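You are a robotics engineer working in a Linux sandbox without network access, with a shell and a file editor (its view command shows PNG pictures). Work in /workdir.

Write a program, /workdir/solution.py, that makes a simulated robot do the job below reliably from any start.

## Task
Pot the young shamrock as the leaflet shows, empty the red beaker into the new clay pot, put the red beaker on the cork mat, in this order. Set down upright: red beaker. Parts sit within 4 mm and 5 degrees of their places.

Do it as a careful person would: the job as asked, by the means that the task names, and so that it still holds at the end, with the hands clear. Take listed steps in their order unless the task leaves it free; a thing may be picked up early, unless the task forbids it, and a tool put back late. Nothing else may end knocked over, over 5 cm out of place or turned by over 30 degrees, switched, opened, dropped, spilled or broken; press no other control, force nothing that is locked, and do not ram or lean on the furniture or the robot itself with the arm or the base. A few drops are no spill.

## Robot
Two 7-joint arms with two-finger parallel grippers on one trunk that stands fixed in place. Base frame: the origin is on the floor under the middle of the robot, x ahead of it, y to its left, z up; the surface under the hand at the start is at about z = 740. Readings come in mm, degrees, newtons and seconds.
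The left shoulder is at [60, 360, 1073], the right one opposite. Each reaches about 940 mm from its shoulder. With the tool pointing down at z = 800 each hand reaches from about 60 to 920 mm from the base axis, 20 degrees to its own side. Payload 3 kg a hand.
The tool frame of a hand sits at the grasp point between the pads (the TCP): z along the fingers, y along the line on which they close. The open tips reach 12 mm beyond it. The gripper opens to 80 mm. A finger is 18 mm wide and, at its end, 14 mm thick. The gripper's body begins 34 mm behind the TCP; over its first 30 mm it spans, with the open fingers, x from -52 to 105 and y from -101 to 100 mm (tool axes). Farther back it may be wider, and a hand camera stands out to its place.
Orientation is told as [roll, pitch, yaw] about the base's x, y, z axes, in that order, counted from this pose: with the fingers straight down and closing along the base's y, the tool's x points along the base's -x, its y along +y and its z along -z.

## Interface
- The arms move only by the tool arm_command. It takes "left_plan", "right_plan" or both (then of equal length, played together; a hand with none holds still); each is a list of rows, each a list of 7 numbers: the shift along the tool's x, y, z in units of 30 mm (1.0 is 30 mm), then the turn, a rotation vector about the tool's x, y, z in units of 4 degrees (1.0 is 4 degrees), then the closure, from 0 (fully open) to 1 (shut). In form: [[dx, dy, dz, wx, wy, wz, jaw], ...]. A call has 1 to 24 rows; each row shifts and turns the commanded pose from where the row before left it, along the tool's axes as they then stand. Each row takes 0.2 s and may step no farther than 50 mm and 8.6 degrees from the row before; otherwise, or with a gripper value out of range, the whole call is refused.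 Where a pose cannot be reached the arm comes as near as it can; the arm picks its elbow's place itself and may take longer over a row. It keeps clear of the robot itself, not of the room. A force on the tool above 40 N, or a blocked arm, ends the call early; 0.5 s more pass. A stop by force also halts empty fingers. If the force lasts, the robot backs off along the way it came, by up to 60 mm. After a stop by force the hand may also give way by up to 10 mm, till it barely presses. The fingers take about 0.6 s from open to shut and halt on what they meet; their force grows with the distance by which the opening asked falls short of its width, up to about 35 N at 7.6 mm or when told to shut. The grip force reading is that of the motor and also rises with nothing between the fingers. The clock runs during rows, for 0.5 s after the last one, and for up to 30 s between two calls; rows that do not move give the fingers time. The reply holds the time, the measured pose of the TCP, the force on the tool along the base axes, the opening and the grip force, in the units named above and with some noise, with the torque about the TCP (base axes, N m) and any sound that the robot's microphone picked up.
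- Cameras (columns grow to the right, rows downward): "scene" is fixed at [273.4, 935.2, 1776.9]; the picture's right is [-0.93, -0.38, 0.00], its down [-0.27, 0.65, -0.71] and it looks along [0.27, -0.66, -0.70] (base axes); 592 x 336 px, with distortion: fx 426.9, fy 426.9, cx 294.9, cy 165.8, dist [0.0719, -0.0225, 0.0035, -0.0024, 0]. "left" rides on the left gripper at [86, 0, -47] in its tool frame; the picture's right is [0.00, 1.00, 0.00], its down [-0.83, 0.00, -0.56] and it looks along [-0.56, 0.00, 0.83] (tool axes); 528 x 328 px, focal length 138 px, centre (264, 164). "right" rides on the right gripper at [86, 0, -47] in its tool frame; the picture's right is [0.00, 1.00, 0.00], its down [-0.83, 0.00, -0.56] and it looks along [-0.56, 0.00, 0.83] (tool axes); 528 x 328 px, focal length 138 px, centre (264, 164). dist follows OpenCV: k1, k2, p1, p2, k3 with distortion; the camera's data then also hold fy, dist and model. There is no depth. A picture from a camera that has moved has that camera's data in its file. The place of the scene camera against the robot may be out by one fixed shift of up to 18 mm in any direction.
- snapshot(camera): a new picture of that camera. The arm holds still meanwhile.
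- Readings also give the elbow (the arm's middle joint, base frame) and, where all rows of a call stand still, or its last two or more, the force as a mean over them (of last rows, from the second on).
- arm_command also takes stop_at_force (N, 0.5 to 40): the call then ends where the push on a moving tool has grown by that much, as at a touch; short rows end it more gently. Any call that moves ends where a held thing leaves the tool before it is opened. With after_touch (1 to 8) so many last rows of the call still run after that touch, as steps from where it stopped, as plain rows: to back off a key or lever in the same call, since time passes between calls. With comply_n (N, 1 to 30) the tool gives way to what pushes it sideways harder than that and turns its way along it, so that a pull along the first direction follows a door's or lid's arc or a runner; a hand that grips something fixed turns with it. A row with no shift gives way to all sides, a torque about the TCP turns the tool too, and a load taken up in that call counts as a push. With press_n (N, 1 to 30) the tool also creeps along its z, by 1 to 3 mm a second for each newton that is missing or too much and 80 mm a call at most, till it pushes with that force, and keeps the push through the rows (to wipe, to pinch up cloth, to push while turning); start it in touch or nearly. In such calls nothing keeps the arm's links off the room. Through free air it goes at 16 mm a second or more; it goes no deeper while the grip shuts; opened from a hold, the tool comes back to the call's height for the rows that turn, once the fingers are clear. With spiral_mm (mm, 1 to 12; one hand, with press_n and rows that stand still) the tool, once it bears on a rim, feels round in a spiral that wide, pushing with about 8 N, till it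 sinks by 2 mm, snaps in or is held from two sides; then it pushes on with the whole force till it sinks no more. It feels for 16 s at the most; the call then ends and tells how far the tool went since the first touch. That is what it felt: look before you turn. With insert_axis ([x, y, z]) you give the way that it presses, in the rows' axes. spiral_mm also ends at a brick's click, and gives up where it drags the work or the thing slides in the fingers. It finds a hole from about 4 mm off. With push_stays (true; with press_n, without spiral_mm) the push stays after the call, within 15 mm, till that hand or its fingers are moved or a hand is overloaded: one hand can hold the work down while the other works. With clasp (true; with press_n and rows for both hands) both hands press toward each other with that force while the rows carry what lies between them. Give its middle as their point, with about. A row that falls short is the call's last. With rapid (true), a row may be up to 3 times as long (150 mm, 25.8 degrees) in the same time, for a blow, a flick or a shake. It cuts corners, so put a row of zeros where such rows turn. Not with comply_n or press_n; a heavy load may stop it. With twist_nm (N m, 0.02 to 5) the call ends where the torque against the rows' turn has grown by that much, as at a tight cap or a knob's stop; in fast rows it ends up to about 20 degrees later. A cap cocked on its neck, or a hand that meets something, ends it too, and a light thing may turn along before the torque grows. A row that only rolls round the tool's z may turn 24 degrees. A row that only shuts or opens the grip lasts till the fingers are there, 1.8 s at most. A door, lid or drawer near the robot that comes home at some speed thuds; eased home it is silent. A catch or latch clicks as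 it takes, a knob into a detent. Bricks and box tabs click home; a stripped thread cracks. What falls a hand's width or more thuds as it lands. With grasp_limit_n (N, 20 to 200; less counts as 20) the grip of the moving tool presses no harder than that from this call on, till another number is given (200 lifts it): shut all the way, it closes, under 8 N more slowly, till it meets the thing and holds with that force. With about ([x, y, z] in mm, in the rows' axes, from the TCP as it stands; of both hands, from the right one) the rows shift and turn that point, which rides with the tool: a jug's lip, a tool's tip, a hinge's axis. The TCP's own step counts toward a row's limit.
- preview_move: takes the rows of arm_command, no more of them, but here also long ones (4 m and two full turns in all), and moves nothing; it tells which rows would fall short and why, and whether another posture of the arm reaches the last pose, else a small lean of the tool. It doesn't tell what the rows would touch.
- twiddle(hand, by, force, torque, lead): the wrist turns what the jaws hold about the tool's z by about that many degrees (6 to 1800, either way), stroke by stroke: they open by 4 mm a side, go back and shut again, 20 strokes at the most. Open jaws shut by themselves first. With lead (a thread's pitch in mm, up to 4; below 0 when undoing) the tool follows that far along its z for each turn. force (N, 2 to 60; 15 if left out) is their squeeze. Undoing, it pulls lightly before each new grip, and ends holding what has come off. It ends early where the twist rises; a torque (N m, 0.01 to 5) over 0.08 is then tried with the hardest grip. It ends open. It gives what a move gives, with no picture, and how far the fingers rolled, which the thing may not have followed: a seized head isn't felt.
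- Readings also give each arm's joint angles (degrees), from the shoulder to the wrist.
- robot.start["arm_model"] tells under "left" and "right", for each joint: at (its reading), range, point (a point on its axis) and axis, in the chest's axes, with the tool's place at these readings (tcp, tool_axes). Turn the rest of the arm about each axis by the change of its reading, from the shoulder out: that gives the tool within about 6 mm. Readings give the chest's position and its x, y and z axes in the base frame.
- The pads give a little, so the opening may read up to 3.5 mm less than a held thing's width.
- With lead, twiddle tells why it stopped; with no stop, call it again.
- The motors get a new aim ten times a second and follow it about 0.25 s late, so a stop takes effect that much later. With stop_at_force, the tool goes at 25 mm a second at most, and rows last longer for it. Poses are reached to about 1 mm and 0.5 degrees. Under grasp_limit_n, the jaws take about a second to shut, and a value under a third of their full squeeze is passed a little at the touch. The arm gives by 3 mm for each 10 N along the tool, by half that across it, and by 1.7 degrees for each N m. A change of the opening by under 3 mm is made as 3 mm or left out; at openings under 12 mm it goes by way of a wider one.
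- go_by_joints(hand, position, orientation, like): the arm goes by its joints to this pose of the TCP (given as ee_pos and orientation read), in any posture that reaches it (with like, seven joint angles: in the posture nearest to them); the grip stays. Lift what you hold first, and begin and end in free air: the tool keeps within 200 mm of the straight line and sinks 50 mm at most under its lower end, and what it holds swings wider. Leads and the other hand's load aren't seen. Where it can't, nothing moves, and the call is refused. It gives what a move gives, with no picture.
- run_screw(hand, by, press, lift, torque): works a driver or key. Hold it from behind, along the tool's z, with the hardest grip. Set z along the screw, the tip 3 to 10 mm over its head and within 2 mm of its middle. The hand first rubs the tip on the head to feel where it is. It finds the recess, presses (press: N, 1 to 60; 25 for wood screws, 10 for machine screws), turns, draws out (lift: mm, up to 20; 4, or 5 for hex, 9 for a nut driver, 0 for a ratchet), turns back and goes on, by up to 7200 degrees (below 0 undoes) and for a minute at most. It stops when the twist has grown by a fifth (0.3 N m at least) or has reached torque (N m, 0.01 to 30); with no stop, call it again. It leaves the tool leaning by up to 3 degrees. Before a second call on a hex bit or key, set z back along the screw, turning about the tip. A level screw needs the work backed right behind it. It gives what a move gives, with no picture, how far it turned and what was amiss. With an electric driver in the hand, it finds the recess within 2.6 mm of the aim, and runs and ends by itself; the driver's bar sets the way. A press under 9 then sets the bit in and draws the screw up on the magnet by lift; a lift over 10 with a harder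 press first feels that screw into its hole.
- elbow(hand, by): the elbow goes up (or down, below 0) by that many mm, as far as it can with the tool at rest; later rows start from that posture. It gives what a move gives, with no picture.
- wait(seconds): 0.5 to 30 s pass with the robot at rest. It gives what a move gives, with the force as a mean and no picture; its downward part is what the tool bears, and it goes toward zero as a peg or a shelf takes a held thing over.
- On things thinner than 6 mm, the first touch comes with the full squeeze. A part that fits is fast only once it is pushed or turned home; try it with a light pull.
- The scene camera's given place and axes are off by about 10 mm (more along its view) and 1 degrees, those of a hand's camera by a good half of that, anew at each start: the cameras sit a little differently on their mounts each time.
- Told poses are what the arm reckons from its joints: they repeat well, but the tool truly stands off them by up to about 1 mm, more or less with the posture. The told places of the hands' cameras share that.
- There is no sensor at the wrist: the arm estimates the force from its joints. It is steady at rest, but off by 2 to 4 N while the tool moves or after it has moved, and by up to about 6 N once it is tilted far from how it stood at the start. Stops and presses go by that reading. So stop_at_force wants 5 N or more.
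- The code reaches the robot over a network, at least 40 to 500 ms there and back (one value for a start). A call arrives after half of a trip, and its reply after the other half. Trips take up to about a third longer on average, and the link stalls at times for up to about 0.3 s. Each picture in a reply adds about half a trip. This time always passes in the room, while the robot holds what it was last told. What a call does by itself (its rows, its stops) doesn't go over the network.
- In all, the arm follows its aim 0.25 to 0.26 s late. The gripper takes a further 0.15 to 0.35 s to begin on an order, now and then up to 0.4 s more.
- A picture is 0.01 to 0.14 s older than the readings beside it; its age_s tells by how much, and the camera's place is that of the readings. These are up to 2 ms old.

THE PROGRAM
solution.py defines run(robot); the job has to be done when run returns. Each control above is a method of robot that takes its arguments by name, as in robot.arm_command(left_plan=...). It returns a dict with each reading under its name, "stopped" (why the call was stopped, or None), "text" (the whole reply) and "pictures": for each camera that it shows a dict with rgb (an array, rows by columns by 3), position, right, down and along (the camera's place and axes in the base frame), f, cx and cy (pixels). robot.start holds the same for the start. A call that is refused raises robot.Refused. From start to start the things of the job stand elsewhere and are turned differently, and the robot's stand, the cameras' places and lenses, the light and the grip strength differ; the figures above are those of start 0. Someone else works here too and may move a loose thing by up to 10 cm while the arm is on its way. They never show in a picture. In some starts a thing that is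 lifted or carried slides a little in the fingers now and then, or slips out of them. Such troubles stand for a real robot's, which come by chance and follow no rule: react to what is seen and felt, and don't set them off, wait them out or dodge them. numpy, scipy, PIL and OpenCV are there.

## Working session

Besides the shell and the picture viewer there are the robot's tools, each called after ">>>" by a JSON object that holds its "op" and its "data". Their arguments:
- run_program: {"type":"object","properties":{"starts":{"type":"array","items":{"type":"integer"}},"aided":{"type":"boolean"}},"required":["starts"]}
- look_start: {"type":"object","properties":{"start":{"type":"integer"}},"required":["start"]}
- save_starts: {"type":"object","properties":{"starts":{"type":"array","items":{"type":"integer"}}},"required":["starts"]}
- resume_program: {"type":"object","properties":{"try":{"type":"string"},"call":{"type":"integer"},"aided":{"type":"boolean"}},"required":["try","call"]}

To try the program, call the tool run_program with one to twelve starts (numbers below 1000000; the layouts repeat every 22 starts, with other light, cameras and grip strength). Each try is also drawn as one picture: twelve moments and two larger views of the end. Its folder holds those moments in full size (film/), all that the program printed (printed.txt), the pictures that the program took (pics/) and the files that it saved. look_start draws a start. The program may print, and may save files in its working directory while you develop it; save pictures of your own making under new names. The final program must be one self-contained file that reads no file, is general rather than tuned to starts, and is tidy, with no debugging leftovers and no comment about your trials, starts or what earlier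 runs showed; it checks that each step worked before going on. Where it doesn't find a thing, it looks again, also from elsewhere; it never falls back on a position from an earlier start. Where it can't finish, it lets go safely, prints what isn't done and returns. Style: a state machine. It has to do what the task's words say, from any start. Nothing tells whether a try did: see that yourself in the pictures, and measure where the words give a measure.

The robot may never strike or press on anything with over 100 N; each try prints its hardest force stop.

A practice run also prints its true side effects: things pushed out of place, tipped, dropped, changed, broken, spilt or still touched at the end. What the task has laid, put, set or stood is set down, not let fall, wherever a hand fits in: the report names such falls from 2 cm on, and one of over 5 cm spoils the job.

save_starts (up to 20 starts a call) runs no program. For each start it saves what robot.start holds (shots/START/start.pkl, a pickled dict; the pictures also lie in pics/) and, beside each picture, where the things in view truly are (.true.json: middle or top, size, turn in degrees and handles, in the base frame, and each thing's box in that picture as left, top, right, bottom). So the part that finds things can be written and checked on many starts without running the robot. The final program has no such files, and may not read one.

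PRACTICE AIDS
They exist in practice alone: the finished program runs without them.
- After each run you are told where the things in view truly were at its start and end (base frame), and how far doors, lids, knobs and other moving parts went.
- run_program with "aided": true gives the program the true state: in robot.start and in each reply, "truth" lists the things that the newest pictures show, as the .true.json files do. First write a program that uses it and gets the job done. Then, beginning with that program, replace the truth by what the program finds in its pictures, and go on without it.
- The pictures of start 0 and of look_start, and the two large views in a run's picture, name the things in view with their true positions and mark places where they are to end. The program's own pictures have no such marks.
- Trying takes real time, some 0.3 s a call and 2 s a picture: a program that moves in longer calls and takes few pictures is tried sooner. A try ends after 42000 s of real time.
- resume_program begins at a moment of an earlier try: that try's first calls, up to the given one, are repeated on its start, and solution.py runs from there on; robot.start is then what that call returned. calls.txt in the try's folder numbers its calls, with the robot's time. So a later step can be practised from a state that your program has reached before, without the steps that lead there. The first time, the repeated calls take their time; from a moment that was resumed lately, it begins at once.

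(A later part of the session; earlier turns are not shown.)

```bash
cd /workdir && cat src/30_eyes.py
```

```text
# ------------------------------------------------------------------------------------------------------ vision

# Spans of hue, saturation and brightness, all from logarithms of the colour against that of the table top.
ANY = (-999.0, 999.0)
COLOURS = {
    "stand": ((20, 42), (0.17, 0.45), (-2.2, -0.35)),
    "wood": ((10, 55), (0.07, 0.6), ANY),
    "saucer": ((174, 200), (0.17, 9.0), ANY),
    "glaze": ((150, 215), (0.06, 9.0), ANY),
    "pot": ((21, 37), (0.38, 9.0), ANY),
    "lit clay": ((15, 42), (0.22, 9.0), (-0.45, 9.0)),
    "drainage disc": ((28, 80), (0.027, 0.13), (-1.3, 9.0)),
    "pale": (ANY, (-1.0, 0.25), (-1.3, 9.0)),
    "coir disc": ((39, 52), (0.42, 0.85), ANY),
    "shamrock": (ANY, (-1.0, 0.25), (-9.0, -0.7)),
    "black": (ANY, ANY, (-9.0, -2.2)),
    "leaves": ((108, 150), (0.2, 9.0), ANY),
    "label": ((71, 92), (0.45, 9.0), ANY),
    "block": ((38, 57), (0.18, 0.46), (-2.0, -0.38)),
    "beaker": ((0, 19), (0.36, 9.0), ANY),
    "mat": ((50, 63), (0.29, 0.5), (-0.8, 0.3)),
    "leaflet": (ANY, (-1.0, 0.3), (-0.3, 9.0)),
}

# What tells the inside of an outline from the outside, where that is not just the thing's colour against white.
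TONES = {"stand": {"wood": 1}, "saucer": {"glaze": 1}, "pot": {"pot": 1, "lit clay": 1, "leaflet": -0.5},
         "drainage disc": {"drainage disc": 0.5, "pale": 0.5},
         "shamrock": {"shamrock": 1, "black": 1, "leaves": 1, "leaflet": -0.5}}

# How each thing is searched for: the colour and height of slices through it, and the turns to try.
SEARCHES = {
    "saucer": ([("saucer", 25)], [0]),
    "pot": ([("pot", 10), ("pot", 45), ("pot", 84)], [0]),
    "beaker": ([("beaker", 10), ("beaker", 70), ("beaker", 135)], [0]),
    "stand": ([("stand", 20)], range(0, 180, 5)),
    "mat": ([("mat", 5)], range(0, 90, 5)),
    "shamrock": ([("shamrock", 8), ("leaves", 80), ("leaves", 100)], [0]),
    "label": ([("label", 22), ("label", 40)], range(-180, 0, 8)),
    "leaflet": ([("leaflet", 130), ("leaflet", 180), ("leaflet", 230)], range(-114, -65, 3)),
    "coir disc": ([("coir disc", 12)], [0]),
    "block": ([("block", 21)], range(0, 180, 8)),
}
TABLE_REGION = ((500.0, 1130.0), (-660.0, 660.0))
LEAFLET_REGION = ((840.0, 1200.0), (-660.0, 660.0))

# How far a fit may shift and turn a pose along and about its own axes.
RESTING = (20.0, 20.0, 0.0, 0.0, 0.0, 10.0)
NUDGED = (3.0, 3.0, 0.0, 0.0, 0.0, 1.0)
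MOUNTED = (4.0, 4.0, 8.0, 0.6, 0.6, 0.6)

# How many pixels from an outline its edges are looked for, round by round.
NEAR = (6, 4, 2, 1.5)
FAR = (14, 9, *NEAR)
WIDE = (32, 22, *FAR)

# The radius of the shamrock's leaves as seen from straight above, all the way round from its x axis.
FOLIAGE = (43.1, 43.4, 46.0, 49.2, 44.6, 36.5, 39.9, 44.7, 44.6, 46.8, 49.2, 47.0, 42.3, 37.9, 41.2, 41.6, 42.9, 44.0,
           46.4, 43.3, 39.9, 41.7, 42.3, 43.6, 46.8, 47.5, 44.5, 37.7, 38.1, 42.9, 42.4, 43.5, 45.0, 48.4, 40.5, 40.4)
LOWEST_LEAF, FOLIAGE_HEIGHT, FOLIAGE_EYE = 38.0, 80.0, 240.0
HOLES = np.vstack([ring(0, 0, 1), ring(16, 0, 6)])

# A measured pose, the share of what was looked at that bears it out, and how many points of it were in sight.
Fit = namedtuple("Fit", "pose support count")
SURE, GONE, FEW = 0.55, 0.3, 40
NEAREST = 30.0


class Camera:
    """What has been learnt about a hand camera: its true seat on the mount, and the colour it gives the table."""

    def __init__(self):
        self.mount, self.white = np.eye(4), None


class View:
    """One picture of a hand camera."""

    def __init__(self, picture, camera, tool, opening, load=None):
        self.rgb, self.camera, self.tool, self.opening = picture["rgb"].astype(np.float32), camera, tool, opening
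        self.load = load or World()
        self.told = frame(apply(tool, LENS[None])[0], np.column_stack([picture[k] for k in ("right", "down", "along")]))
        self.focal, self.centre = picture["f"], np.array([picture["cx"], picture["cy"]]) - 0.5
        self.maps = {}

    @property
    def eye(self):
        return place_of(self.told @ self.camera.mount)

    def project(self, points, mount=None):
        """The pixels of points; those behind the camera land far outside of the picture."""
        pose = self.told @ (self.camera.mount if mount is None else mount)
        local = (points - place_of(pose)) @ pose[:3, :3]
        return np.clip(local[..., :2] / np.maximum(local[..., 2:], 1e-3) * self.focal + self.centre, -2e4, 2e4)

    def likeness(self, colour, softness=1.0):
        """How much each pixel looks like a colour, from 0 to 1."""
        if (colour, softness) not in self.maps:
            rgb = cv2.GaussianBlur(self.rgb, (0, 0), 0.6) / self.camera.white
            red, green, blue = np.moveaxis(np.log(rgb + 0.02), -1, 0)
            hue = (np.degrees(np.arctan2(green - blue, red - green)) + 90) % 360 - 90
            features = hue, np.hypot(green - blue, red - green), np.log(rgb.mean(axis=-1) + 0.02)
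            result = np.ones_like(hue)
            for feature, (low, high), soft in zip(features, COLOURS[colour], (5.0, 0.008 + 0.12 * features[1], 0.2)):
                result *= np.clip(0.5 + np.minimum(feature - low, high - feature) / (soft * softness), 0.0, 1.0)
            self.maps[colour, softness] = result.astype(np.float32)
        return self.maps[colour, softness]

    def unhidden(self, margin, subject=None):
        """1 where the own gripper, grown by a margin, and its load, unless that is the subject, hide nothing."""
        mask = np.ones(self.rgb.shape[:2], np.float32)
        solids = [apply(self.tool, corners(np.array(box) + (-margin, margin)))
                  for box in fingers(self.opening) + [((-20, 20), (-100, 100), (-40, -34))]]
        solids += [apply(pose, SHAPES[name].skin) for name, pose in self.load.without(subject).items()]
        for solid in solids:
            cv2.fillConvexPoly(mask, cv2.convexHull(np.rint(self.project(solid)).astype(np.int32)), 0.0)
        return mask

    @staticmethod
    def sample(image, pixels):
        return map_coordinates(image, [pixels[..., 1], pixels[..., 0]], order=1)

    def in_sight(self, points, world):
        """Whether no thing stands between each point and the camera."""
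        lengths = np.minimum(np.arange(3.0, 300.0, 3.0), np.linalg.norm(self.eye - points, axis=1)[:, None])
        rays = points[:, None] + unit(self.eye - points)[:, None] * lengths[..., None]
        return world.distance(rays, 2.0, table=False).min(axis=1, initial=2.0) > 0.5

    def shown(self, points, world):
        """The pixels of those points that nothing hides."""
        pixels = self.project(points)
        return pixels[(self.sample(self.unhidden(2), pixels) > 0.99) & self.in_sight(points, world)]

    def outline(self, name, pose, world):
        """Points of a thing on its outline, as far as nothing hides them, with their pixels and outward normals."""
        unhidden = cv2.erode(self.unhidden(1.5, name), np.ones((3, 3)), borderValue=0)
        parts, polygons = [(np.zeros((0, 3)), np.zeros((0, 2)))], []
        for hull in SHAPES[name].hulls:
            hull = hull[apply(inverse(self.told) @ pose, hull)[:, 2] > NEAREST / 3]
            if len(hull) < 4:
                continue
            pixels = self.project(apply(pose, hull)).astype(np.float32)
            loop = cv2.convexHull(pixels, returnPoints=False)[:, 0]
            loop = np.append(loop, loop[0])
            shares = np.linspace(0, 1, 32, endpoint=False)[:, None, None]
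            points = (hull[loop[:-1]] * (1 - shares) + hull[loop[1:]] * shares).swapaxes(0, 1).reshape(-1, 3)
            steps = np.repeat(np.diff(pixels[loop], axis=0), len(shares), axis=0)
            track = self.project(apply(pose, points)).clip(0, unhidden.shape[::-1])
            walked = np.concatenate([[0.0], np.cumsum(np.linalg.norm(np.diff(track, axis=0), axis=1) + 1e-6)])
            marks = np.arange(0.5, walked[-1], max(1.5, walked[-1] / 250))
            points = np.column_stack([np.interp(marks, walked, axis) for axis in points.T])
            parts.append((points, unit(steps[np.searchsorted(walked, marks) - 1][:, ::-1] * (1, -1))))
            polygons.append(pixels[loop])
        points, normals = (np.vstack(column) for column in zip(*parts))
        placed = apply(pose, points)
        pixels = self.project(placed)
        free = np.minimum(*(self.sample(unhidden, pixels + side * normals) for side in (3, -3))) > 0.99
        free &= apply(inverse(self.told), placed)[:, 2] > NEAREST
        free &= (points[:, 2] < LOWEST_LEAF) | (name != "shamrock")
        for polygon in polygons if len(polygons) > 1 else []:
            free &= np.array([cv2.pointPolygonTest(polygon, tuple(p), False) < 0 for p in pixels + normals], bool)
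        free[free] = self.in_sight(placed[free], world.without(name))
        return points[free], pixels[free], normals[free]

    def edges(self, colour, pixels, normals, reach):
        """How far along each normal the colour ends, and where such an edge was found."""
        steps = np.arange(-reach - 3, reach + 3.01, 0.25)
        line = pixels[:, None] + steps[:, None] * normals[:, None]
        rgb = np.stack([self.sample(self.rgb[..., c], line) for c in range(3)], axis=-1)
        rgb = 3 * rgb - 2 * self.camera.white * np.mean(rgb / self.camera.white, axis=-1, keepdims=True)
        tones = TONES.get(colour, {colour: 1, "leaflet": -0.5})
        inner = np.minimum(1.0, sum(share * self.likeness(tone, 6) for tone, share in tones.items()))
        like = np.cumsum(self.sample(inner, line), axis=1)
        contrast = np.linalg.norm(rgb[:, 15:-9] - rgb[:, 9:-15], axis=-1)
        ending = (like[:, 9:-15] - like[:, :-24] - like[:, 24:] + like[:, 15:-9]) / 9
        peak = np.zeros(contrast.shape, bool)
        peak[:, 1:-1] = (contrast[:, 1:-1] >= contrast[:, :-2]) & (contrast[:, 1:-1] >= contrast[:, 2:])
        score = peak * (contrast > 4) * (ending > 0.05) * ending * contrast
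        score *= 1 - 0.4 * (steps[12:-12] / reach) ** 2
        best = score.argmax(axis=1).clip(1, score.shape[1] - 2)
        before, top, after = (np.take_along_axis(contrast, best[:, None] + k, axis=1)[:, 0] for k in (-1, 0, 1))
        fraction = np.clip(0.5 * (before - after) / np.minimum(before - 2 * top + after, -1e-6), -1, 1)
        return steps[best + 12] + 0.25 * fraction, score.max(axis=1, initial=0.0) > 0


def grid_of(region, cell):
    return np.stack(np.meshgrid(*(np.arange(low, high, cell) for low, high in region), indexing="ij"), axis=-1)


def raised(grid, z):
    return np.concatenate([grid, np.full(grid.shape[:-1] + (1,), float(z))], axis=-1)


def learn_white(views):
    """The table top is the commonest pale colour at the table's height."""
    points = raised(grid_of(((540, 900), (-500, 500)), 8), TABLE).reshape(-1, 3)
    samples = []
    for view in views:
        pixels = view.project(points)
        pixels = pixels[view.sample(view.unhidden(12), pixels) > 0.99]
        samples.append(np.column_stack([view.sample(view.rgb[..., c], pixels) for c in range(3)]))
    samples = np.vstack(samples)
    white = np.median(samples, axis=0)
    for _ in range(3):
        white = np.median(samples[np.ptp(np.log((samples + 2) / white), axis=1) < 0.08], axis=0)
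    return white


def search(name, views, world, region=TABLE_REGION, base=TABLE, margin=2.0):
    """The free place where slices through a thing best match its colours in the views, and how well they do."""
    slices, yaws = SEARCHES[name]
    shape, cell = SHAPES[name], 8.0 if name == "leaflet" else 3.0
    grid = grid_of(region, cell)
    half = int(shape.radius / cell) + 8
    local = grid_of([(-half * cell, (half + 0.5) * cell)] * 2, cell)
    scores = np.zeros((len(yaws),) + grid.shape[:2], np.float32)
    for colour, height in slices:
        points = raised(grid, base + height)
        total, weight = np.zeros(grid.shape[:2], np.float32), np.zeros(grid.shape[:2], np.float32)
        for view in views:
            pixels = view.project(points).astype(np.float32)
            trust = cv2.remap(view.unhidden(margin), pixels, None, cv2.INTER_LINEAR)
            trust *= (300 / np.linalg.norm(points - view.eye, axis=-1)) ** 2
            total += trust * cv2.remap(view.likeness(colour), pixels, None, cv2.INTER_LINEAR)
            weight += trust
        plan = total / (weight + 0.05)
        for score, yaw in zip(scores, yaws):
            section = raised(local, height) @ turning(UP * yaw)
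            solid = shape.distance(section) < cell * 0.6
            inside = cv2.fillConvexPoly(np.zeros(solid.shape, np.uint8), cv2.convexHull(
                cv2.findNonZero(solid.astype(np.uint8))), 1)
            gap = cv2.distanceTransform(1 - inside, cv2.DIST_L2, 3)
            around = (gap > 1.5) & (gap < 5)
            if name == "leaflet":
                # Only the ends of a board tell it from what lies before and behind it.
                around &= np.abs(section[..., 0]) > 215
                inside[np.abs(section[..., 0]) < 165] = 0
            kernel = inside / inside.sum() - 0.7 * around / around.sum()
            score += cv2.filter2D(plan, -1, kernel.astype(np.float32), borderType=cv2.BORDER_CONSTANT) / len(slices)
    scores[:, world.without(name, "mat", "block").distance(raised(grid, base + 10), 30.0, table=False) < 8] = 0
    turn, row, column = np.unravel_index(scores.argmax(), scores.shape)
    return upright(*grid[row, column], base, yaws[turn]), float(scores.max())


def fit(views, world, freedom, reaches=NEAR, cameras=(), about=None):
    """Fit the outlines of some things, and the mounts of some cameras, to the edges in the views.

    The freedom of each thing is told along and about its own axes, or those of the frame given as about.
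    """
    starts = {**{name: world[name] for name in freedom}, **{camera: camera.mount for camera in cameras}}
    spreads = {**freedom, **dict.fromkeys(cameras, MOUNTED)}
    unknowns = [(key, axis) for key in starts for axis in np.flatnonzero(spreads[key])]
    values = np.zeros(len(unknowns))

    def pose_at(key, values):
        change = np.zeros(6)
        for (owner, axis), value in zip(unknowns, values):
            if owner == key:
                change[axis] = value * spreads[key][axis]
        pivot = starts[key] if about is None else about
        return pivot @ frame(change[:3], turning(change[3:])) @ inverse(pivot) @ starts[key]

    def misses(group, values):
        view, name, points, targets, normals = group
        mount = pose_at(view.camera, values) if view.camera in cameras else None
        return np.sum((view.project(apply(pose_at(name, values), points), mount) - targets) * normals, axis=1)

    for reach in reaches:
        groups, counts = [], dict.fromkeys(freedom, 0)
        for view, name in product(views, freedom):
            points, pixels, normals = view.outline(name, pose_at(name, values), world)
            # From very near, a millimetre is more than a pixel and counts as the unit of error.
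            zoom = np.maximum(1.0, view.focal / np.linalg.norm(apply(pose_at(name, values), points) - view.eye, axis=1))
            offsets, found = view.edges(name, pixels, normals, reach * (np.median(zoom) if len(zoom) else 1.0))
            counts[name] += len(points)
            targets = pixels + offsets[:, None] * normals
            groups.append((view, name, points[found], targets[found], (normals / zoom[:, None])[found]))
        errors = np.concatenate([misses(group, values) for group in groups])
        slopes = np.column_stack([np.concatenate([
            (misses(group, values + 0.01 * nudge) - misses(group, values)) / 0.01
            if key in (group[1], group[0].camera) else np.zeros(len(group[2])) for group in groups])
            for (key, _), nudge in zip(unknowns, np.eye(len(unknowns)))])
        step = np.zeros(len(unknowns))
        for scale in reach * np.array([1.0, 0.5, 0.3, 0.2, 0.2]):
            weighted = slopes.T / (1 + ((errors + slopes @ step) / scale) ** 2)
            step = -np.linalg.solve(weighted @ slopes + 10 * np.eye(len(step)), weighted @ errors + 10 * values)
        values += step
        for camera in cameras:
            camera.mount = pose_at(camera, values)
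    close = dict.fromkeys(freedom, 0)
    for group in groups:
        close[group[1]] += int(np.sum(np.abs(misses(group, values)) < 0.9))
    return {name: Fit(pose_at(name, values), close[name] / max(counts[name], 1), counts[name]) for name in freedom}


def darkness(views, world, points):
    """How dark some points look in red, against the table, in the views that show them; 0 if none does."""
    levels = np.concatenate([view.sample(view.rgb[..., 0], view.shown(points, world)) / view.camera.white[0]
                             for view in views])
    return 1 - np.median(levels) if len(levels) else 0.0


def fit_holes(views, region, base):
    """The drainage disc's pose from its seven holes: its colour is too like that of the table."""
    grid, patch = grid_of(region, 1.0), raised(grid_of([(-19, 20)] * 2, 1.0), 0)
    fits = []
    for view in views:
        pixels = view.project(raised(grid, base + SHAPES["drainage disc"].height)).astype(np.float32)
        plan = np.log(cv2.remap(view.rgb[..., 1], pixels, None, cv2.INTER_LINEAR) + 5)
        spread = np.sqrt(np.abs(cv2.blur(plan ** 2, (39, 39)) - cv2.blur(plan, (39, 39)) ** 2) + 1e-4)
        for yaw in range(0, 60, 6):
            holes = np.exp(-np.sum((patch[..., None, :] - apply(upright(yaw=yaw), HOLES)) ** 2, axis=-1) / 7).sum(-1)
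            match = cv2.filter2D(plan, -1, (holes.mean() - holes) / (holes.std() * holes.size)) / spread
            place = np.average(grid.reshape(-1, 2), axis=0, weights=np.exp(40 * (match - match.max())).ravel())
            fits.append(Fit(upright(*place, base), float(match.max()), match.size))
    return max(fits, key=lambda each: each.support)


def fit_foliage(view, pose):
    """The shamrock's pose from the outline of its leaves in a view from above."""
    known = np.fft.rfft(FOLIAGE)[:len(FOLIAGE) // 2] * 2 / len(FOLIAGE)
    circles = np.array([ring(radius, FOLIAGE_HEIGHT, 180) for radius in np.arange(28.25, 58.0, 0.5)])
    # This measure of green is blind to both the grey of the table and the red of the pot.
    green = view.rgb / view.camera.white @ (-0.31, 1.0, -0.69) * cv2.dilate(view.likeness("leaves"), np.ones((5, 5)))
    place = place_of(pose)
    usual = max(np.median(view.sample(green, view.project(circles[:16] + place))), 0.03)
    cover = green / np.maximum(cv2.dilate(green, np.ones((5, 5))), 0.4 * usual)
    for _ in range(6):
        covered = np.clip((view.sample(cover, view.project(circles + place)) - 0.3) / 0.4, 0.0, 1.0)
        outline = 28 + 0.5 * np.maximum.accumulate(covered[::-1]).sum(axis=0)
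        seen = np.fft.rfft(outline)[:len(known)] * 2 / len(outline)
        matches = np.fft.irfft(np.concatenate([[0, 0], (seen * known.conj())[2:]]), 360) * 180
        yaw = matches.argmax()
        offset = seen[1] - known[1] * np.exp(-1j * np.radians(yaw))
        place = place + (offset.real, -offset.imag, 0.0)
    likeness = matches.max() / (np.linalg.norm(seen[2:]) * np.linalg.norm(known[2:]) + 1e-6)
    return Fit(upright(*place, yaw), likeness ** 2 * (abs(seen[0] - known[0]) < 10), len(outline))


def surroundings(pose, span):
    return [(centre - span, centre + span) for centre in place_of(pose)[:2]]


def fit_leaves(view, world):
    """How much green there is where the shamrock's leaves are thought to be."""
    pose = world["shamrock"]
    heart = view.shown(apply(pose, np.vstack([ring(30, 90, 30), ring(20, 105, 30)])), world.without("shamrock"))
    green = cv2.dilate(view.likeness("leaves"), np.ones((5, 5)))
    return Fit(pose, view.sample(green, heart).sum() / max(len(heart), 1), len(heart))


def measure(name, view, world, freedom=NUDGED, about=None):
    """The pose of a thing near the place where it is thought to be."""
    if name == "drainage disc" and name not in view.load:
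        return fit_holes([view], surroundings(world[name], 30), world[name][2, 3])
    # The camera's own height is a little uncertain, so a thing may seem to float; its size tells how far it is.
    floating, best = np.maximum(freedom, (0, 0, 3, 0, 0, 0)), None
    for reaches in [NEAR] if freedom is NUDGED else [NEAR, FAR, WIDE]:
        if not best or best.support < 0.8:
            result = fit([view], world, {name: floating}, reaches, about=about)[name]
            best = result if not best or result.support > best.support + 0.03 else best
    return best._replace(pose=shifted(best.pose, UP * (world[name] - best.pose)[2, 3] * (not freedom[2])))
```

```bash
cd /workdir && cat src/40_planner.py
```

```text
# ------------------------------------------------------------------------------------------------------- grips

# A way to take a thing: the tool's pose in the thing's frame, and how much it is disliked.
Grip = namedtuple("Grip", "tool cost")

# How a thing is handled: its grips, the jaws' opening before the grip, on the thing and by stages after it, the
# squeeze, how far above its seat it may be let go where the hand fits no deeper, and its play in the tool's axes.
Handling = namedtuple("Handling", "grips gap widths release squeeze drop play")

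# The hand does not reach the pot's floor. A disc that falls flat may skid far aside, so it is let go tipped.
TIPPED = 9.0

# How far things move along their x while they are let go: away from a hand at the rim, or toward a low edge.
DRIFTS = {"saucer": -0.7, "pot": -0.5, "drainage disc": -0.3, "coir disc": 1.7}


def wall_grips(point, azimuth, lean, depth, sways=(0,)):
    """One finger on each side of a wall that faces an azimuth; the fingers lean inward and may sway along it."""
    return [Grip(backed(frame(point, leaning(azimuth + 180, lean) @ turning(UP * side) @ turning((0, sway, 0))),
                        abs(sway) / 7 - depth), abs(sway) / 20) for side in (90, -90) for sway in sways]


def disc_grips(height):
    """The more the hand leans in the pot, the farther the disc has to fall; the last leans only serve to fetch it."""
    return [Grip(backed(frame(UP * (height - 4 + max(0, lean - 12) / 7), leaning(0, TIPPED + lean, camera_up)), 10),
                 abs(lean) / 5) for lean in (0, 7, -7, 14, -14, 19, 25, 31) for camera_up in (False, True)]


def tuft_grip(azimuth, radius, aside, height, skew, lean, cost):
    """A pinch on one tuft of leaves: the root ball is too soft to be gripped."""
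    place = radius * heading(azimuth) + aside * heading(azimuth + 90) + UP * height
    return Grip(frame(place, leaning(azimuth + 180 + skew, lean)), cost)


HANDLING = {
    "stand": Handling([grip for azimuth, radius in ((0, 77.7), (90, 77.7), (180, 77.7), (270, 93.6))
                       for grip in wall_grips(RECESS + radius * heading(azimuth) + UP * 21, azimuth, 0, 0, (0, 20, -20))],
                      68, (17, 56), (66,), 200, 0, (6, 1, 4, 3, 6, 2)),
    "saucer": Handling(wall_grips((68.7, 0, 26.4), 0, 27, 2), 22, (2.5, 9), (18,), 200, 20, (6, 0.7, 4, 5, 8, 2)),
    "pot": Handling(wall_grips((67.5, 0, 86), 0, 7, 5), 34, (4.5, 12), (24,), 200, 0, (6, 1, 4, 8, 8, 2)),
    "drainage disc": Handling(disc_grips(12), 78, (51, 58), (57, 62), 20, 36, (3, 1, 3, 0, 0, 0)),
    "coir disc": Handling(disc_grips(13), 78, (51, 58), (57, 62), 20, 24, (3, 1, 3, 0, 0, 0)),
    "shamrock": Handling([tuft_grip(17, 13, -1.5, 104, -11, 22, 0), tuft_grip(17, 13, -1.5, 104, -11, 29, 0.3),
                          tuft_grip(165, 12, 2, 110, -4, 23, 2), tuft_grip(165, 12, 2, 110, -4, 29, 2.3),
                          tuft_grip(235, 13.5, 0, 105, -13, 13, 6), tuft_grip(306, 14, -6, 107, -13, 15, 10),
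                          tuft_grip(306, 14, -6, 107, -13, 24, 12), tuft_grip(91, 8, 0, 109, -18, 15, 16)],
                         80, (28, 41), (44, 80), 20, 0, (4, 4, 1, 3, 3, 0)),
    "label": Handling([Grip(frame(UP * height, leaning(90, lean)), cost)
                       for lean, height, cost in ((20, 38, 0), (28, 38, 1), (35, 38, 2), (13, 42, 1.5), (7, 47, 3),
                                                  (19, 48, 3), (28, 48, 3), (-19, 48, 3), (-28, 48, 3))],
                      72, (52, 57), (68,), 200, 0, (3, 0.5, 3, 0.5, 6, 1)),
    "beaker": Handling([Grip(backed(frame(UP * 58, leaning(0, 86, True)), 2), 0)],
                       80, (49, 58), (80, 62, 80), 200, 0, (6, 0.5, 2, 1, 8, 1)),
}
DISCS = ("drainage disc", "coir disc")
ROUND = ("saucer", "pot", *DISCS, "beaker")

# The pour: at each tilt of the beaker, how far its lip is from the pot's axis and above the pot's foot, and where it
# is in its sweep along the rim. Soil heaps up steeply, so the lip goes to and fro while most of it flows.
POUR = np.array([(0, 104, 250, 1), (30, 94, 226, 1), (60, 76, 168, 1), (80, 64, 122, 1), (100, 62, 93, 1),
                 (115, 62, 97, 1), (117.5, 63, 98, 0), (120, 63.5, 100, 1), (122.5, 64, 102, 0), (125, 65, 105, 1),
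                 (127.5, 66, 108, 0), (140, 73, 124, 0)])
LEAD_IN = (0, 0.5, 1, 1.5, 2, 3)
STAGES = np.transpose([np.interp([*LEAD_IN, *4 + np.arange(43) / 6], range(len(POUR)), column) for column in POUR.T])
LIP = np.array([29.0, 0.0, 140.0])

# One heap would reach the rim, so the soil goes to two places. The stages at which the flow starts, the lip is
# midway in its sweep, and half of the soil is out.
FLOW, MIDWAY, HALF = (len(LEAD_IN) + count for count in (6, 9, 18))

# The ways to pour: where the lip ends, seen from the shamrock, on which side the hand is, and how wide the sweep is.
# The best come first: a narrow sweep makes a high heap, and the last crumbs glance off leaves that reach far out.
POURS = sorted(product(range(0, 360, 10), (90, -90, 60, -60), (65, 48, 30)),
               key=lambda pour: FOLIAGE[pour[0] // 10] - pour[2] / 2)


def spins(pose, step=15):
    return np.array([pose @ upright(yaw=yaw) for yaw in range(0, 360, step)])


def aspects(name, pose):
    """The poses that a thing may be said to have: a round one has many."""
    return spins(pose, 6 if name in DISCS else 15) if name in ROUND else pose[None]


def placings(name, pose):
    """The goals of setting a thing down. A goal is a sequence of the thing's poses."""
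    return (spins(pose) if name in ROUND + ("shamrock",) else pose[None])[:, None]


def seatings(name, pose):
    """The goals of bringing a thing to its seat."""
    tip = frame((-DRIFTS.get(name, 0.0), 0, 0), turning((0, TIPPED * (name in DISCS), 0)))
    return placings(name, pose) @ tip


def nudgings(name, disc, seat):
    """The goals of pushing a disc in the pot to its seat with the label's stem, which gets deeper than a finger."""
    goals = []
    for skew, lean, face in product((0, 15, -15, 30, -30), (28, 24, 32), (0, 180)):
        line = upright(*place_of(disc), bearing(place_of(seat - disc)) - 90 + skew)
        way = place_of(inverse(line) @ seat)[1]
        # The stem's face meets the disc's upper edge 5 mm above the stem's end.
        touch = frame((0, -SHAPES[name].radius, SHAPES[name].height), turning((-lean, 0, 0))) @ frame((0, -2, -5))
        goals.append([line @ shifted(touch, (0, y, 0)) @ upright(yaw=face) for y in (max(-1.0, way - 6.0), way)])
    return np.array(goals)


def pourings(world, earlier=None):
    """The goals of pouring, well away from an earlier one."""
    def stage(side, sweep, tilt, radius, height, share):
        # The beaker is skewed so that the hand stays off the leaves, and rolled so that the hand need not go so far.
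        sense = np.sign(side)
        lip = upright(yaw=sense * sweep * share) @ upright(-radius, 0, height, -13 * sense)
        roll = side + (85 * sense - side) * share * sweep / 100
        return lip @ frame(axes=turning((0, tilt, 0))) @ upright(*-LIP, roll)

    swings = {kind: np.array([stage(*kind, *row) for row in STAGES]) for kind in {pour[1:] for pour in POURS}}
    goals = np.array([upright(*place_of(world["pot"]), yaw_of(world["shamrock"]) + end + 180) @ swings[side, sweep]
                      for end, side, sweep in POURS])
    return goals if earlier is None else goals[np.linalg.norm(place_of(goals - earlier)[:, MIDWAY], axis=1) > 295]


# ---------------------------------------------------------------------------------------------------- planning

STANDOFF = 45.0

Transfer = namedtuple("Transfer", "cost arm name start grip joints goals")
Delivery = namedtuple("Delivery", "path goal")


def densified(poses, step=25.0, turn=10.0):
    dense = [poses[0]]
    for first, second in zip(poses, poses[1:]):
        count = int(max(np.divide(apart(first, second), (step, turn)))) + 1
        dense += [blend(first, second, share / count) for share in range(1, count + 1)]
    return np.array(dense)


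def aloft(tool):
    """A tool pose, raised until the hand passes over everything on the table."""
    return shifted(tool, UP * max(0.0, TABLE + 350 - 100 * tool[2, 2] ** 2 - tool[2, 3]))


def assess(arm, tools, riders, world, margin):
    """The cost of each sequence of tool poses, infinite if it is out of reach or too tight, and its first posture."""
    count, length = tools.shape[:2]
    costs, joints, gaps = np.full(count, np.inf), np.zeros((count, 7)), np.zeros(count)
    near = np.linalg.norm(place_of(backed(tools, HAND)) - arm.chain.shoulder, axis=-1).max(axis=1) < REACH
    gaps[near] = [world.clearance(sequence, riders).min() for sequence in tools[near]]
    free = gaps >= margin * arm.caution
    if free.any():
        postures, strain = arm.chain.solve(tools[free].reshape(-1, 4, 4), arm.caution)
        strain[arm.chain.clearance(postures, world) < 6 * arm.caution] = np.inf
        costs[free] = strain.reshape(-1, length).max(axis=1) + 20 / (gaps[free] + 5)
        joints[free] = postures[::length]
    return costs, joints


def passable(arm, joints, tools, world):
    """The last posture on a way through tool poses; None if the arm cannot follow it or would touch something."""
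    postures, strain = arm.chain.trace(joints, densified(tools), arm.caution)
    free = np.isfinite(strain) and arm.chain.clearance(postures, world).min() > 5 * arm.caution - 1
    return postures[-1] if free else None


def assess_picks(arm, name, starts, grip, world):
    tools = starts @ grip
    before = backed(tools, STANDOFF)
    keys = np.stack([tools, before, shifted(before, UP * 60), np.array([aloft(tool) for tool in before])], axis=1)
    return assess(arm, keys, gripper_points(HANDLING[name].gap), world.without(name), 2.0)


def assess_goals(arm, name, goals, grip, world):
    """The cost and first posture of each goal, and the goals raised to where the hand fits.

    Goals of several poses come in the order of their merit.
    """
    handling, world = HANDLING[name], world.without(name)
    riders = gripper_points(handling.release[-1])
    if goals.shape[1] > 1:
        riders = np.vstack([gripper_points(handling.widths[1]), apply(inverse(grip), SHAPES[name].skin)])
        costs, joints = assess(arm, goals[:, ::3] @ grip, riders, world.without(*DISCS), 1.0)
        for k in np.flatnonzero(np.isfinite(costs)):
            costs[k] += np.inf if passable(arm, joints[k], goals[k] @ grip, world) is None else 0.0
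        return costs + np.linspace(0, 6, len(goals)), joints, goals
    goals, tight = goals.copy(), np.ones(len(goals), bool)
    for _ in range(handling.drop // 2):
        tight[tight] = world.clearance(goals[tight, 0] @ grip, riders, 3.0) < 1.5
        if not tight.any():
            break
        goals[tight, 0, 2, 3] += 2
    tools = goals[:, 0] @ grip
    return (*assess(arm, np.stack([tools, backed(tools, STANDOFF)], axis=1), riders, world, 1.5), goals)


def carry_path(name, start, end, turn, grip, world):
    """Poses of a thing from start to end, turning it about the vertical and passing low over what is in the way."""
    count = int(max(np.linalg.norm(place_of(end - start)[:2]) / 25, abs(turn) / 10)) + 2
    track = np.array([frame(place_of(start) + share * place_of(end - start) * (1, 1, 0),
                            turning(UP * turn * (share - 1)) @ end[:3, :3]) for share in np.linspace(0, 1, count)])
    riders = np.vstack([SHAPES[name].skin, apply(grip, gripper_points(HANDLING[name].widths[1]))])
    track[:, 2, 3] = min(start[2, 3], end[2, 3])
    track[[0, -1], 2, 3] = start[2, 3], end[2, 3]
    tight = np.ones(count, bool)
    while tight.any():
        tight[tight] = world.clearance(track[tight], riders) < 22
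        track[tight, 2, 3] += 8
    heights = maximum_filter1d(track[:, 2, 3], 5)
    track[:, 2, 3] = np.minimum(np.maximum.accumulate(heights), np.maximum.accumulate(heights[::-1])[::-1])
    return track


def deliver(arm, joints, name, start, goal, grip, world):
    """The way on which an arm takes a held thing from its pose to just above a goal; None if there is none."""
    world = world.without(name)
    turn = wrapped(yaw_of(goal[0]) - yaw_of(start))
    for turn in [turn, turn - 360 * np.sign(turn)][:1 + (abs(turn) > 90)]:
        path = carry_path(name, start, goal[0], turn, grip, world)
        if passable(arm, joints, np.concatenate([[start], path, goal]) @ grip, world) is not None:
            return Delivery(path, goal)
    return None


def posture_change(first, second):
    return np.abs(first - second) @ (0.3, 0.3, 1.0, 0.3, 1.5, 0.5, 0.5)


def plan_delivery(arm, name, start, goals, world):
    """The best way to one of the goals for the thing that an arm holds."""
    grip = inverse(start) @ arm.pose
    costs, joints, goals = assess_goals(arm, name, goals, grip, world)
    costs += posture_change(joints, arm.joints) + np.linalg.norm(place_of(goals[:, 0] - start), axis=1) / 100
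    ways = (deliver(arm, arm.joints, name, start, goals[k], grip, world)
            for k in np.argsort(costs)[:12] if np.isfinite(costs[k]))
    return next(filter(None, ways), None)


def plan_transfer(arms, name, goals, world):
    """The best arm and grip to take a thing to one of the goals; None if there is none."""
    starts, options = aspects(name, world[name]), []
    for arm, grip in product(arms, HANDLING[name].grips):
        pick_costs, picks = assess_picks(arm, name, starts, grip.tool, world)
        if np.isfinite(pick_costs).any():
            goal_costs, places, raised_goals = assess_goals(arm, name, goals, grip.tool, world)
            costs = grip.cost + pick_costs[:, None] + goal_costs + posture_change(picks[:, None], places)
            options += [(Transfer(costs[i, j], arm, name, starts[i], grip.tool, picks[i], goals), raised_goals[j])
                        for i, j in zip(*np.nonzero(np.isfinite(costs)))]
    for transfer, goal in sorted(options, key=lambda option: option[0].cost)[:25]:
        arm, tool = transfer.arm, transfer.start @ transfer.grip
        before = backed(tool, STANDOFF)
        if (passable(arm, transfer.joints, [tool, before, aloft(before)], world.without(name)) is not None
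                and deliver(arm, transfer.joints, name, transfer.start, goal, transfer.grip, world)):
            return transfer
    return None


def free_spots(name, world, ground):
    """Places on the known ground where a thing can be put aside, and the room round it there."""
    spots = raised(grid_of(TABLE_REGION, 20.0), TABLE).reshape(-1, 3)
    spots = spots[[cv2.pointPolygonTest(ground, tuple(spot[:2]), True) > 0.7 * SHAPES[name].radius for spot in spots]]
    room = np.min([world.without(name).distance(spots + UP * z, 180.0, table=False) for z in (3, 80)], axis=0)
    room -= SHAPES[name].radius
    return spots[room > 14], room[room > 14]


def spread_spots(arms, name, world, ground, central):
    """A few free spots, well apart: the roomy and near ones first, and if asked those that both arms reach."""
    spots, room = free_spots(name, world, ground)
    reaches = [np.linalg.norm((spots - arm.chain.shoulder)[:, :2], axis=1) for arm in arms]
    reach = np.max(reaches, axis=0) if central else np.min(reaches, axis=0) + 30
    costs = np.maximum(reach, 730) / 30 + 100 / room + np.linalg.norm(spots - place_of(world[name]), axis=1) / 300
    for _ in range(8):
        if np.isfinite(costs).any():
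            spot = spots[costs.argmin()]
            costs[np.linalg.norm(spots - spot, axis=1) < 55] = np.inf
            yield spot


def pickable(arms, name, world):
    return any(np.isfinite(assess_picks(arm, name, aspects(name, world[name]), grip.tool, world)[0]).any()
               for arm, grip in product(arms, HANDLING[name].grips))


def plan_detour(arms, name, goals, world, ground, other, limit):
    """Put the thing itself, or another one that is in its way, aside, so that the transfer costs less than a limit."""
    if not pickable(arms, other, world):
        return None
    for spot in spread_spots(arms, other, world, ground, other == name):
        options = []
        for yaw in range(0, 360, 60) if other == name == "shamrock" else [0]:
            aside = upright(*spot, yaw)
            second = plan_transfer(arms, name, goals, world.moved(other, aside))
            if second and second.cost < limit:
                any_turn = other in ROUND or other != name
                options.append((second.cost, placings(other, aside) if any_turn else aside[None, None]))
        for _, asides in sorted(options, key=lambda option: option[0]):
            first = plan_transfer(arms, other, asides, world)
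            if first:
                return first
    return None


def plan_clearing(arms, name, goals, world, ground, loose):
    """Where no single detour helps, put the loose thing that is nearest to the thing or its goal farther away."""
    def nearness(place):
        return min(np.linalg.norm((place - place_of(pose))[:2]) for pose in (world[name], goals[0, -1]))

    for other in sorted(set(loose) - {name}, key=lambda other: nearness(place_of(world[other]))):
        for spot in spread_spots(arms, other, world, ground, False):
            if nearness(spot) > max(220.0, nearness(place_of(world[other])) + 50):
                transfer = plan_transfer(arms, other, placings(other, frame(spot)), world)
                if transfer:
                    return transfer
    return None


def plan_step(arms, name, goals, world, ground, loose):
    """The next transfer toward taking a thing to a goal; it may put a loose thing, or this one, aside first."""
    direct = plan_transfer(arms, name, goals, world)
    if direct and direct.cost < 15:
        return direct
    limit = direct.cost - 6 if direct else np.inf
    for other in loose:
        freed = other != name and plan_transfer(arms, name, goals, world.without(other))
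        detour = freed and freed.cost < limit and plan_detour(arms, name, goals, world, ground, other, limit)
        if detour:
            return detour
    relay = name in loose and plan_detour(arms, name, goals, world, ground, name, limit)
    return relay or direct or plan_clearing(arms, name, goals, world, ground, loose)


def assembled(world, stand):
    return World({**world, "stand": stand, **{name: stand @ seat for name, seat in SEATS.items()}})


def workable(arms, world, stand):
    """Whether, with the stand in this pose, a disc can be nudged any way, the label put in and the soil poured."""
    def easy(name, goals, world):
        transfer = plan_transfer(arms, name, goals, world)
        return transfer and transfer.cost < 16

    done = assembled(world, stand).without("beaker").moved("label", world["label"])
    disc, grip = done["drainage disc"], HANDLING["beaker"].grips[0].tool
    return (easy("label", (stand @ SEATS["label"])[None, None], done)
            and all(easy("label", nudgings("drainage disc", shifted(disc, 4 * heading(azimuth)), disc),
                         done.without("shamrock")) for azimuth in range(0, 360, 90))
            and any(np.isfinite(assess_goals(arm, "beaker", pourings(done), grip, assembled(done, stand))[0]).any()
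                    for arm in arms))


def plan_stand(arms, world, ground):
    """The smallest move of the stand that makes it workable; None if there is none."""
    def effort(stand):
        distance, turn = apart(stand, world["stand"])
        reach = min(np.linalg.norm(place_of(stand) - arm.chain.shoulder) for arm in arms)
        return distance / 44 + turn / 26 + 3 * (distance > 45 or turn > 27) + reach / 200

    stands = [shifted(world["stand"], distance * heading(azimuth)) @ upright(yaw=turn)
              for distance in (0, 30, 44, 70, 100, 140) for azimuth in range(0, 360 if distance else 1, 30)
              for turn in (0, 13, -13, 26, -26, 50, -50, 90, -90, 135, -135, 180)]
    skin = SHAPES["stand"].skin
    for stand in sorted(stands, key=effort) if pickable(arms, "stand", world) else ():
        if (min(cv2.pointPolygonTest(ground, tuple(p[:2]), True) for p in apply(stand, skin[::7])) > -15
                and world.without("stand").clearance(stand[None], skin, table=False)[0] > 10
                and workable(arms, world, stand)):
            transfer = plan_transfer(arms, "stand", stand[None, None], world)
            if transfer:
                return transfer
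    return None


def plan_view(arm, eye, target, world):
    """The easiest tool pose that has the camera at the eye with the target well in view, and its posture."""
    axes = [leaning(azimuth, lean) for azimuth in range(0, 360, 20) for lean in (-28, -14, 0, 14)]
    tools = np.array([frame(eye - a @ LENS, a) for a in axes if (a @ GAZE) @ unit(target - eye) > 0.925])
    costs, joints = assess(arm, tools[:, None], gripper_points(80), world, 12.0)
    best = np.argmin(costs + posture_change(joints, arm.joints))
    return (tools[best], joints[best]) if np.isfinite(costs[best]) else None


def plan_peek(arm, name, start, target, side, world):
    """The way to a pose from which the camera of a loaded hand sees the target past one side of the load."""
    grip = inverse(start) @ arm.pose
    goals = []
    for axes in (spins(start) @ grip)[:, :3, :3]:
        eye = target - 380 * unit(axes @ (GAZE + (0, 0.9 * side, 0)) - 0.3 * UP)
        goals.append([frame(eye - axes @ LENS, axes) @ inverse(grip)])
    return plan_delivery(arm, name, start, np.array(goals), world)
```

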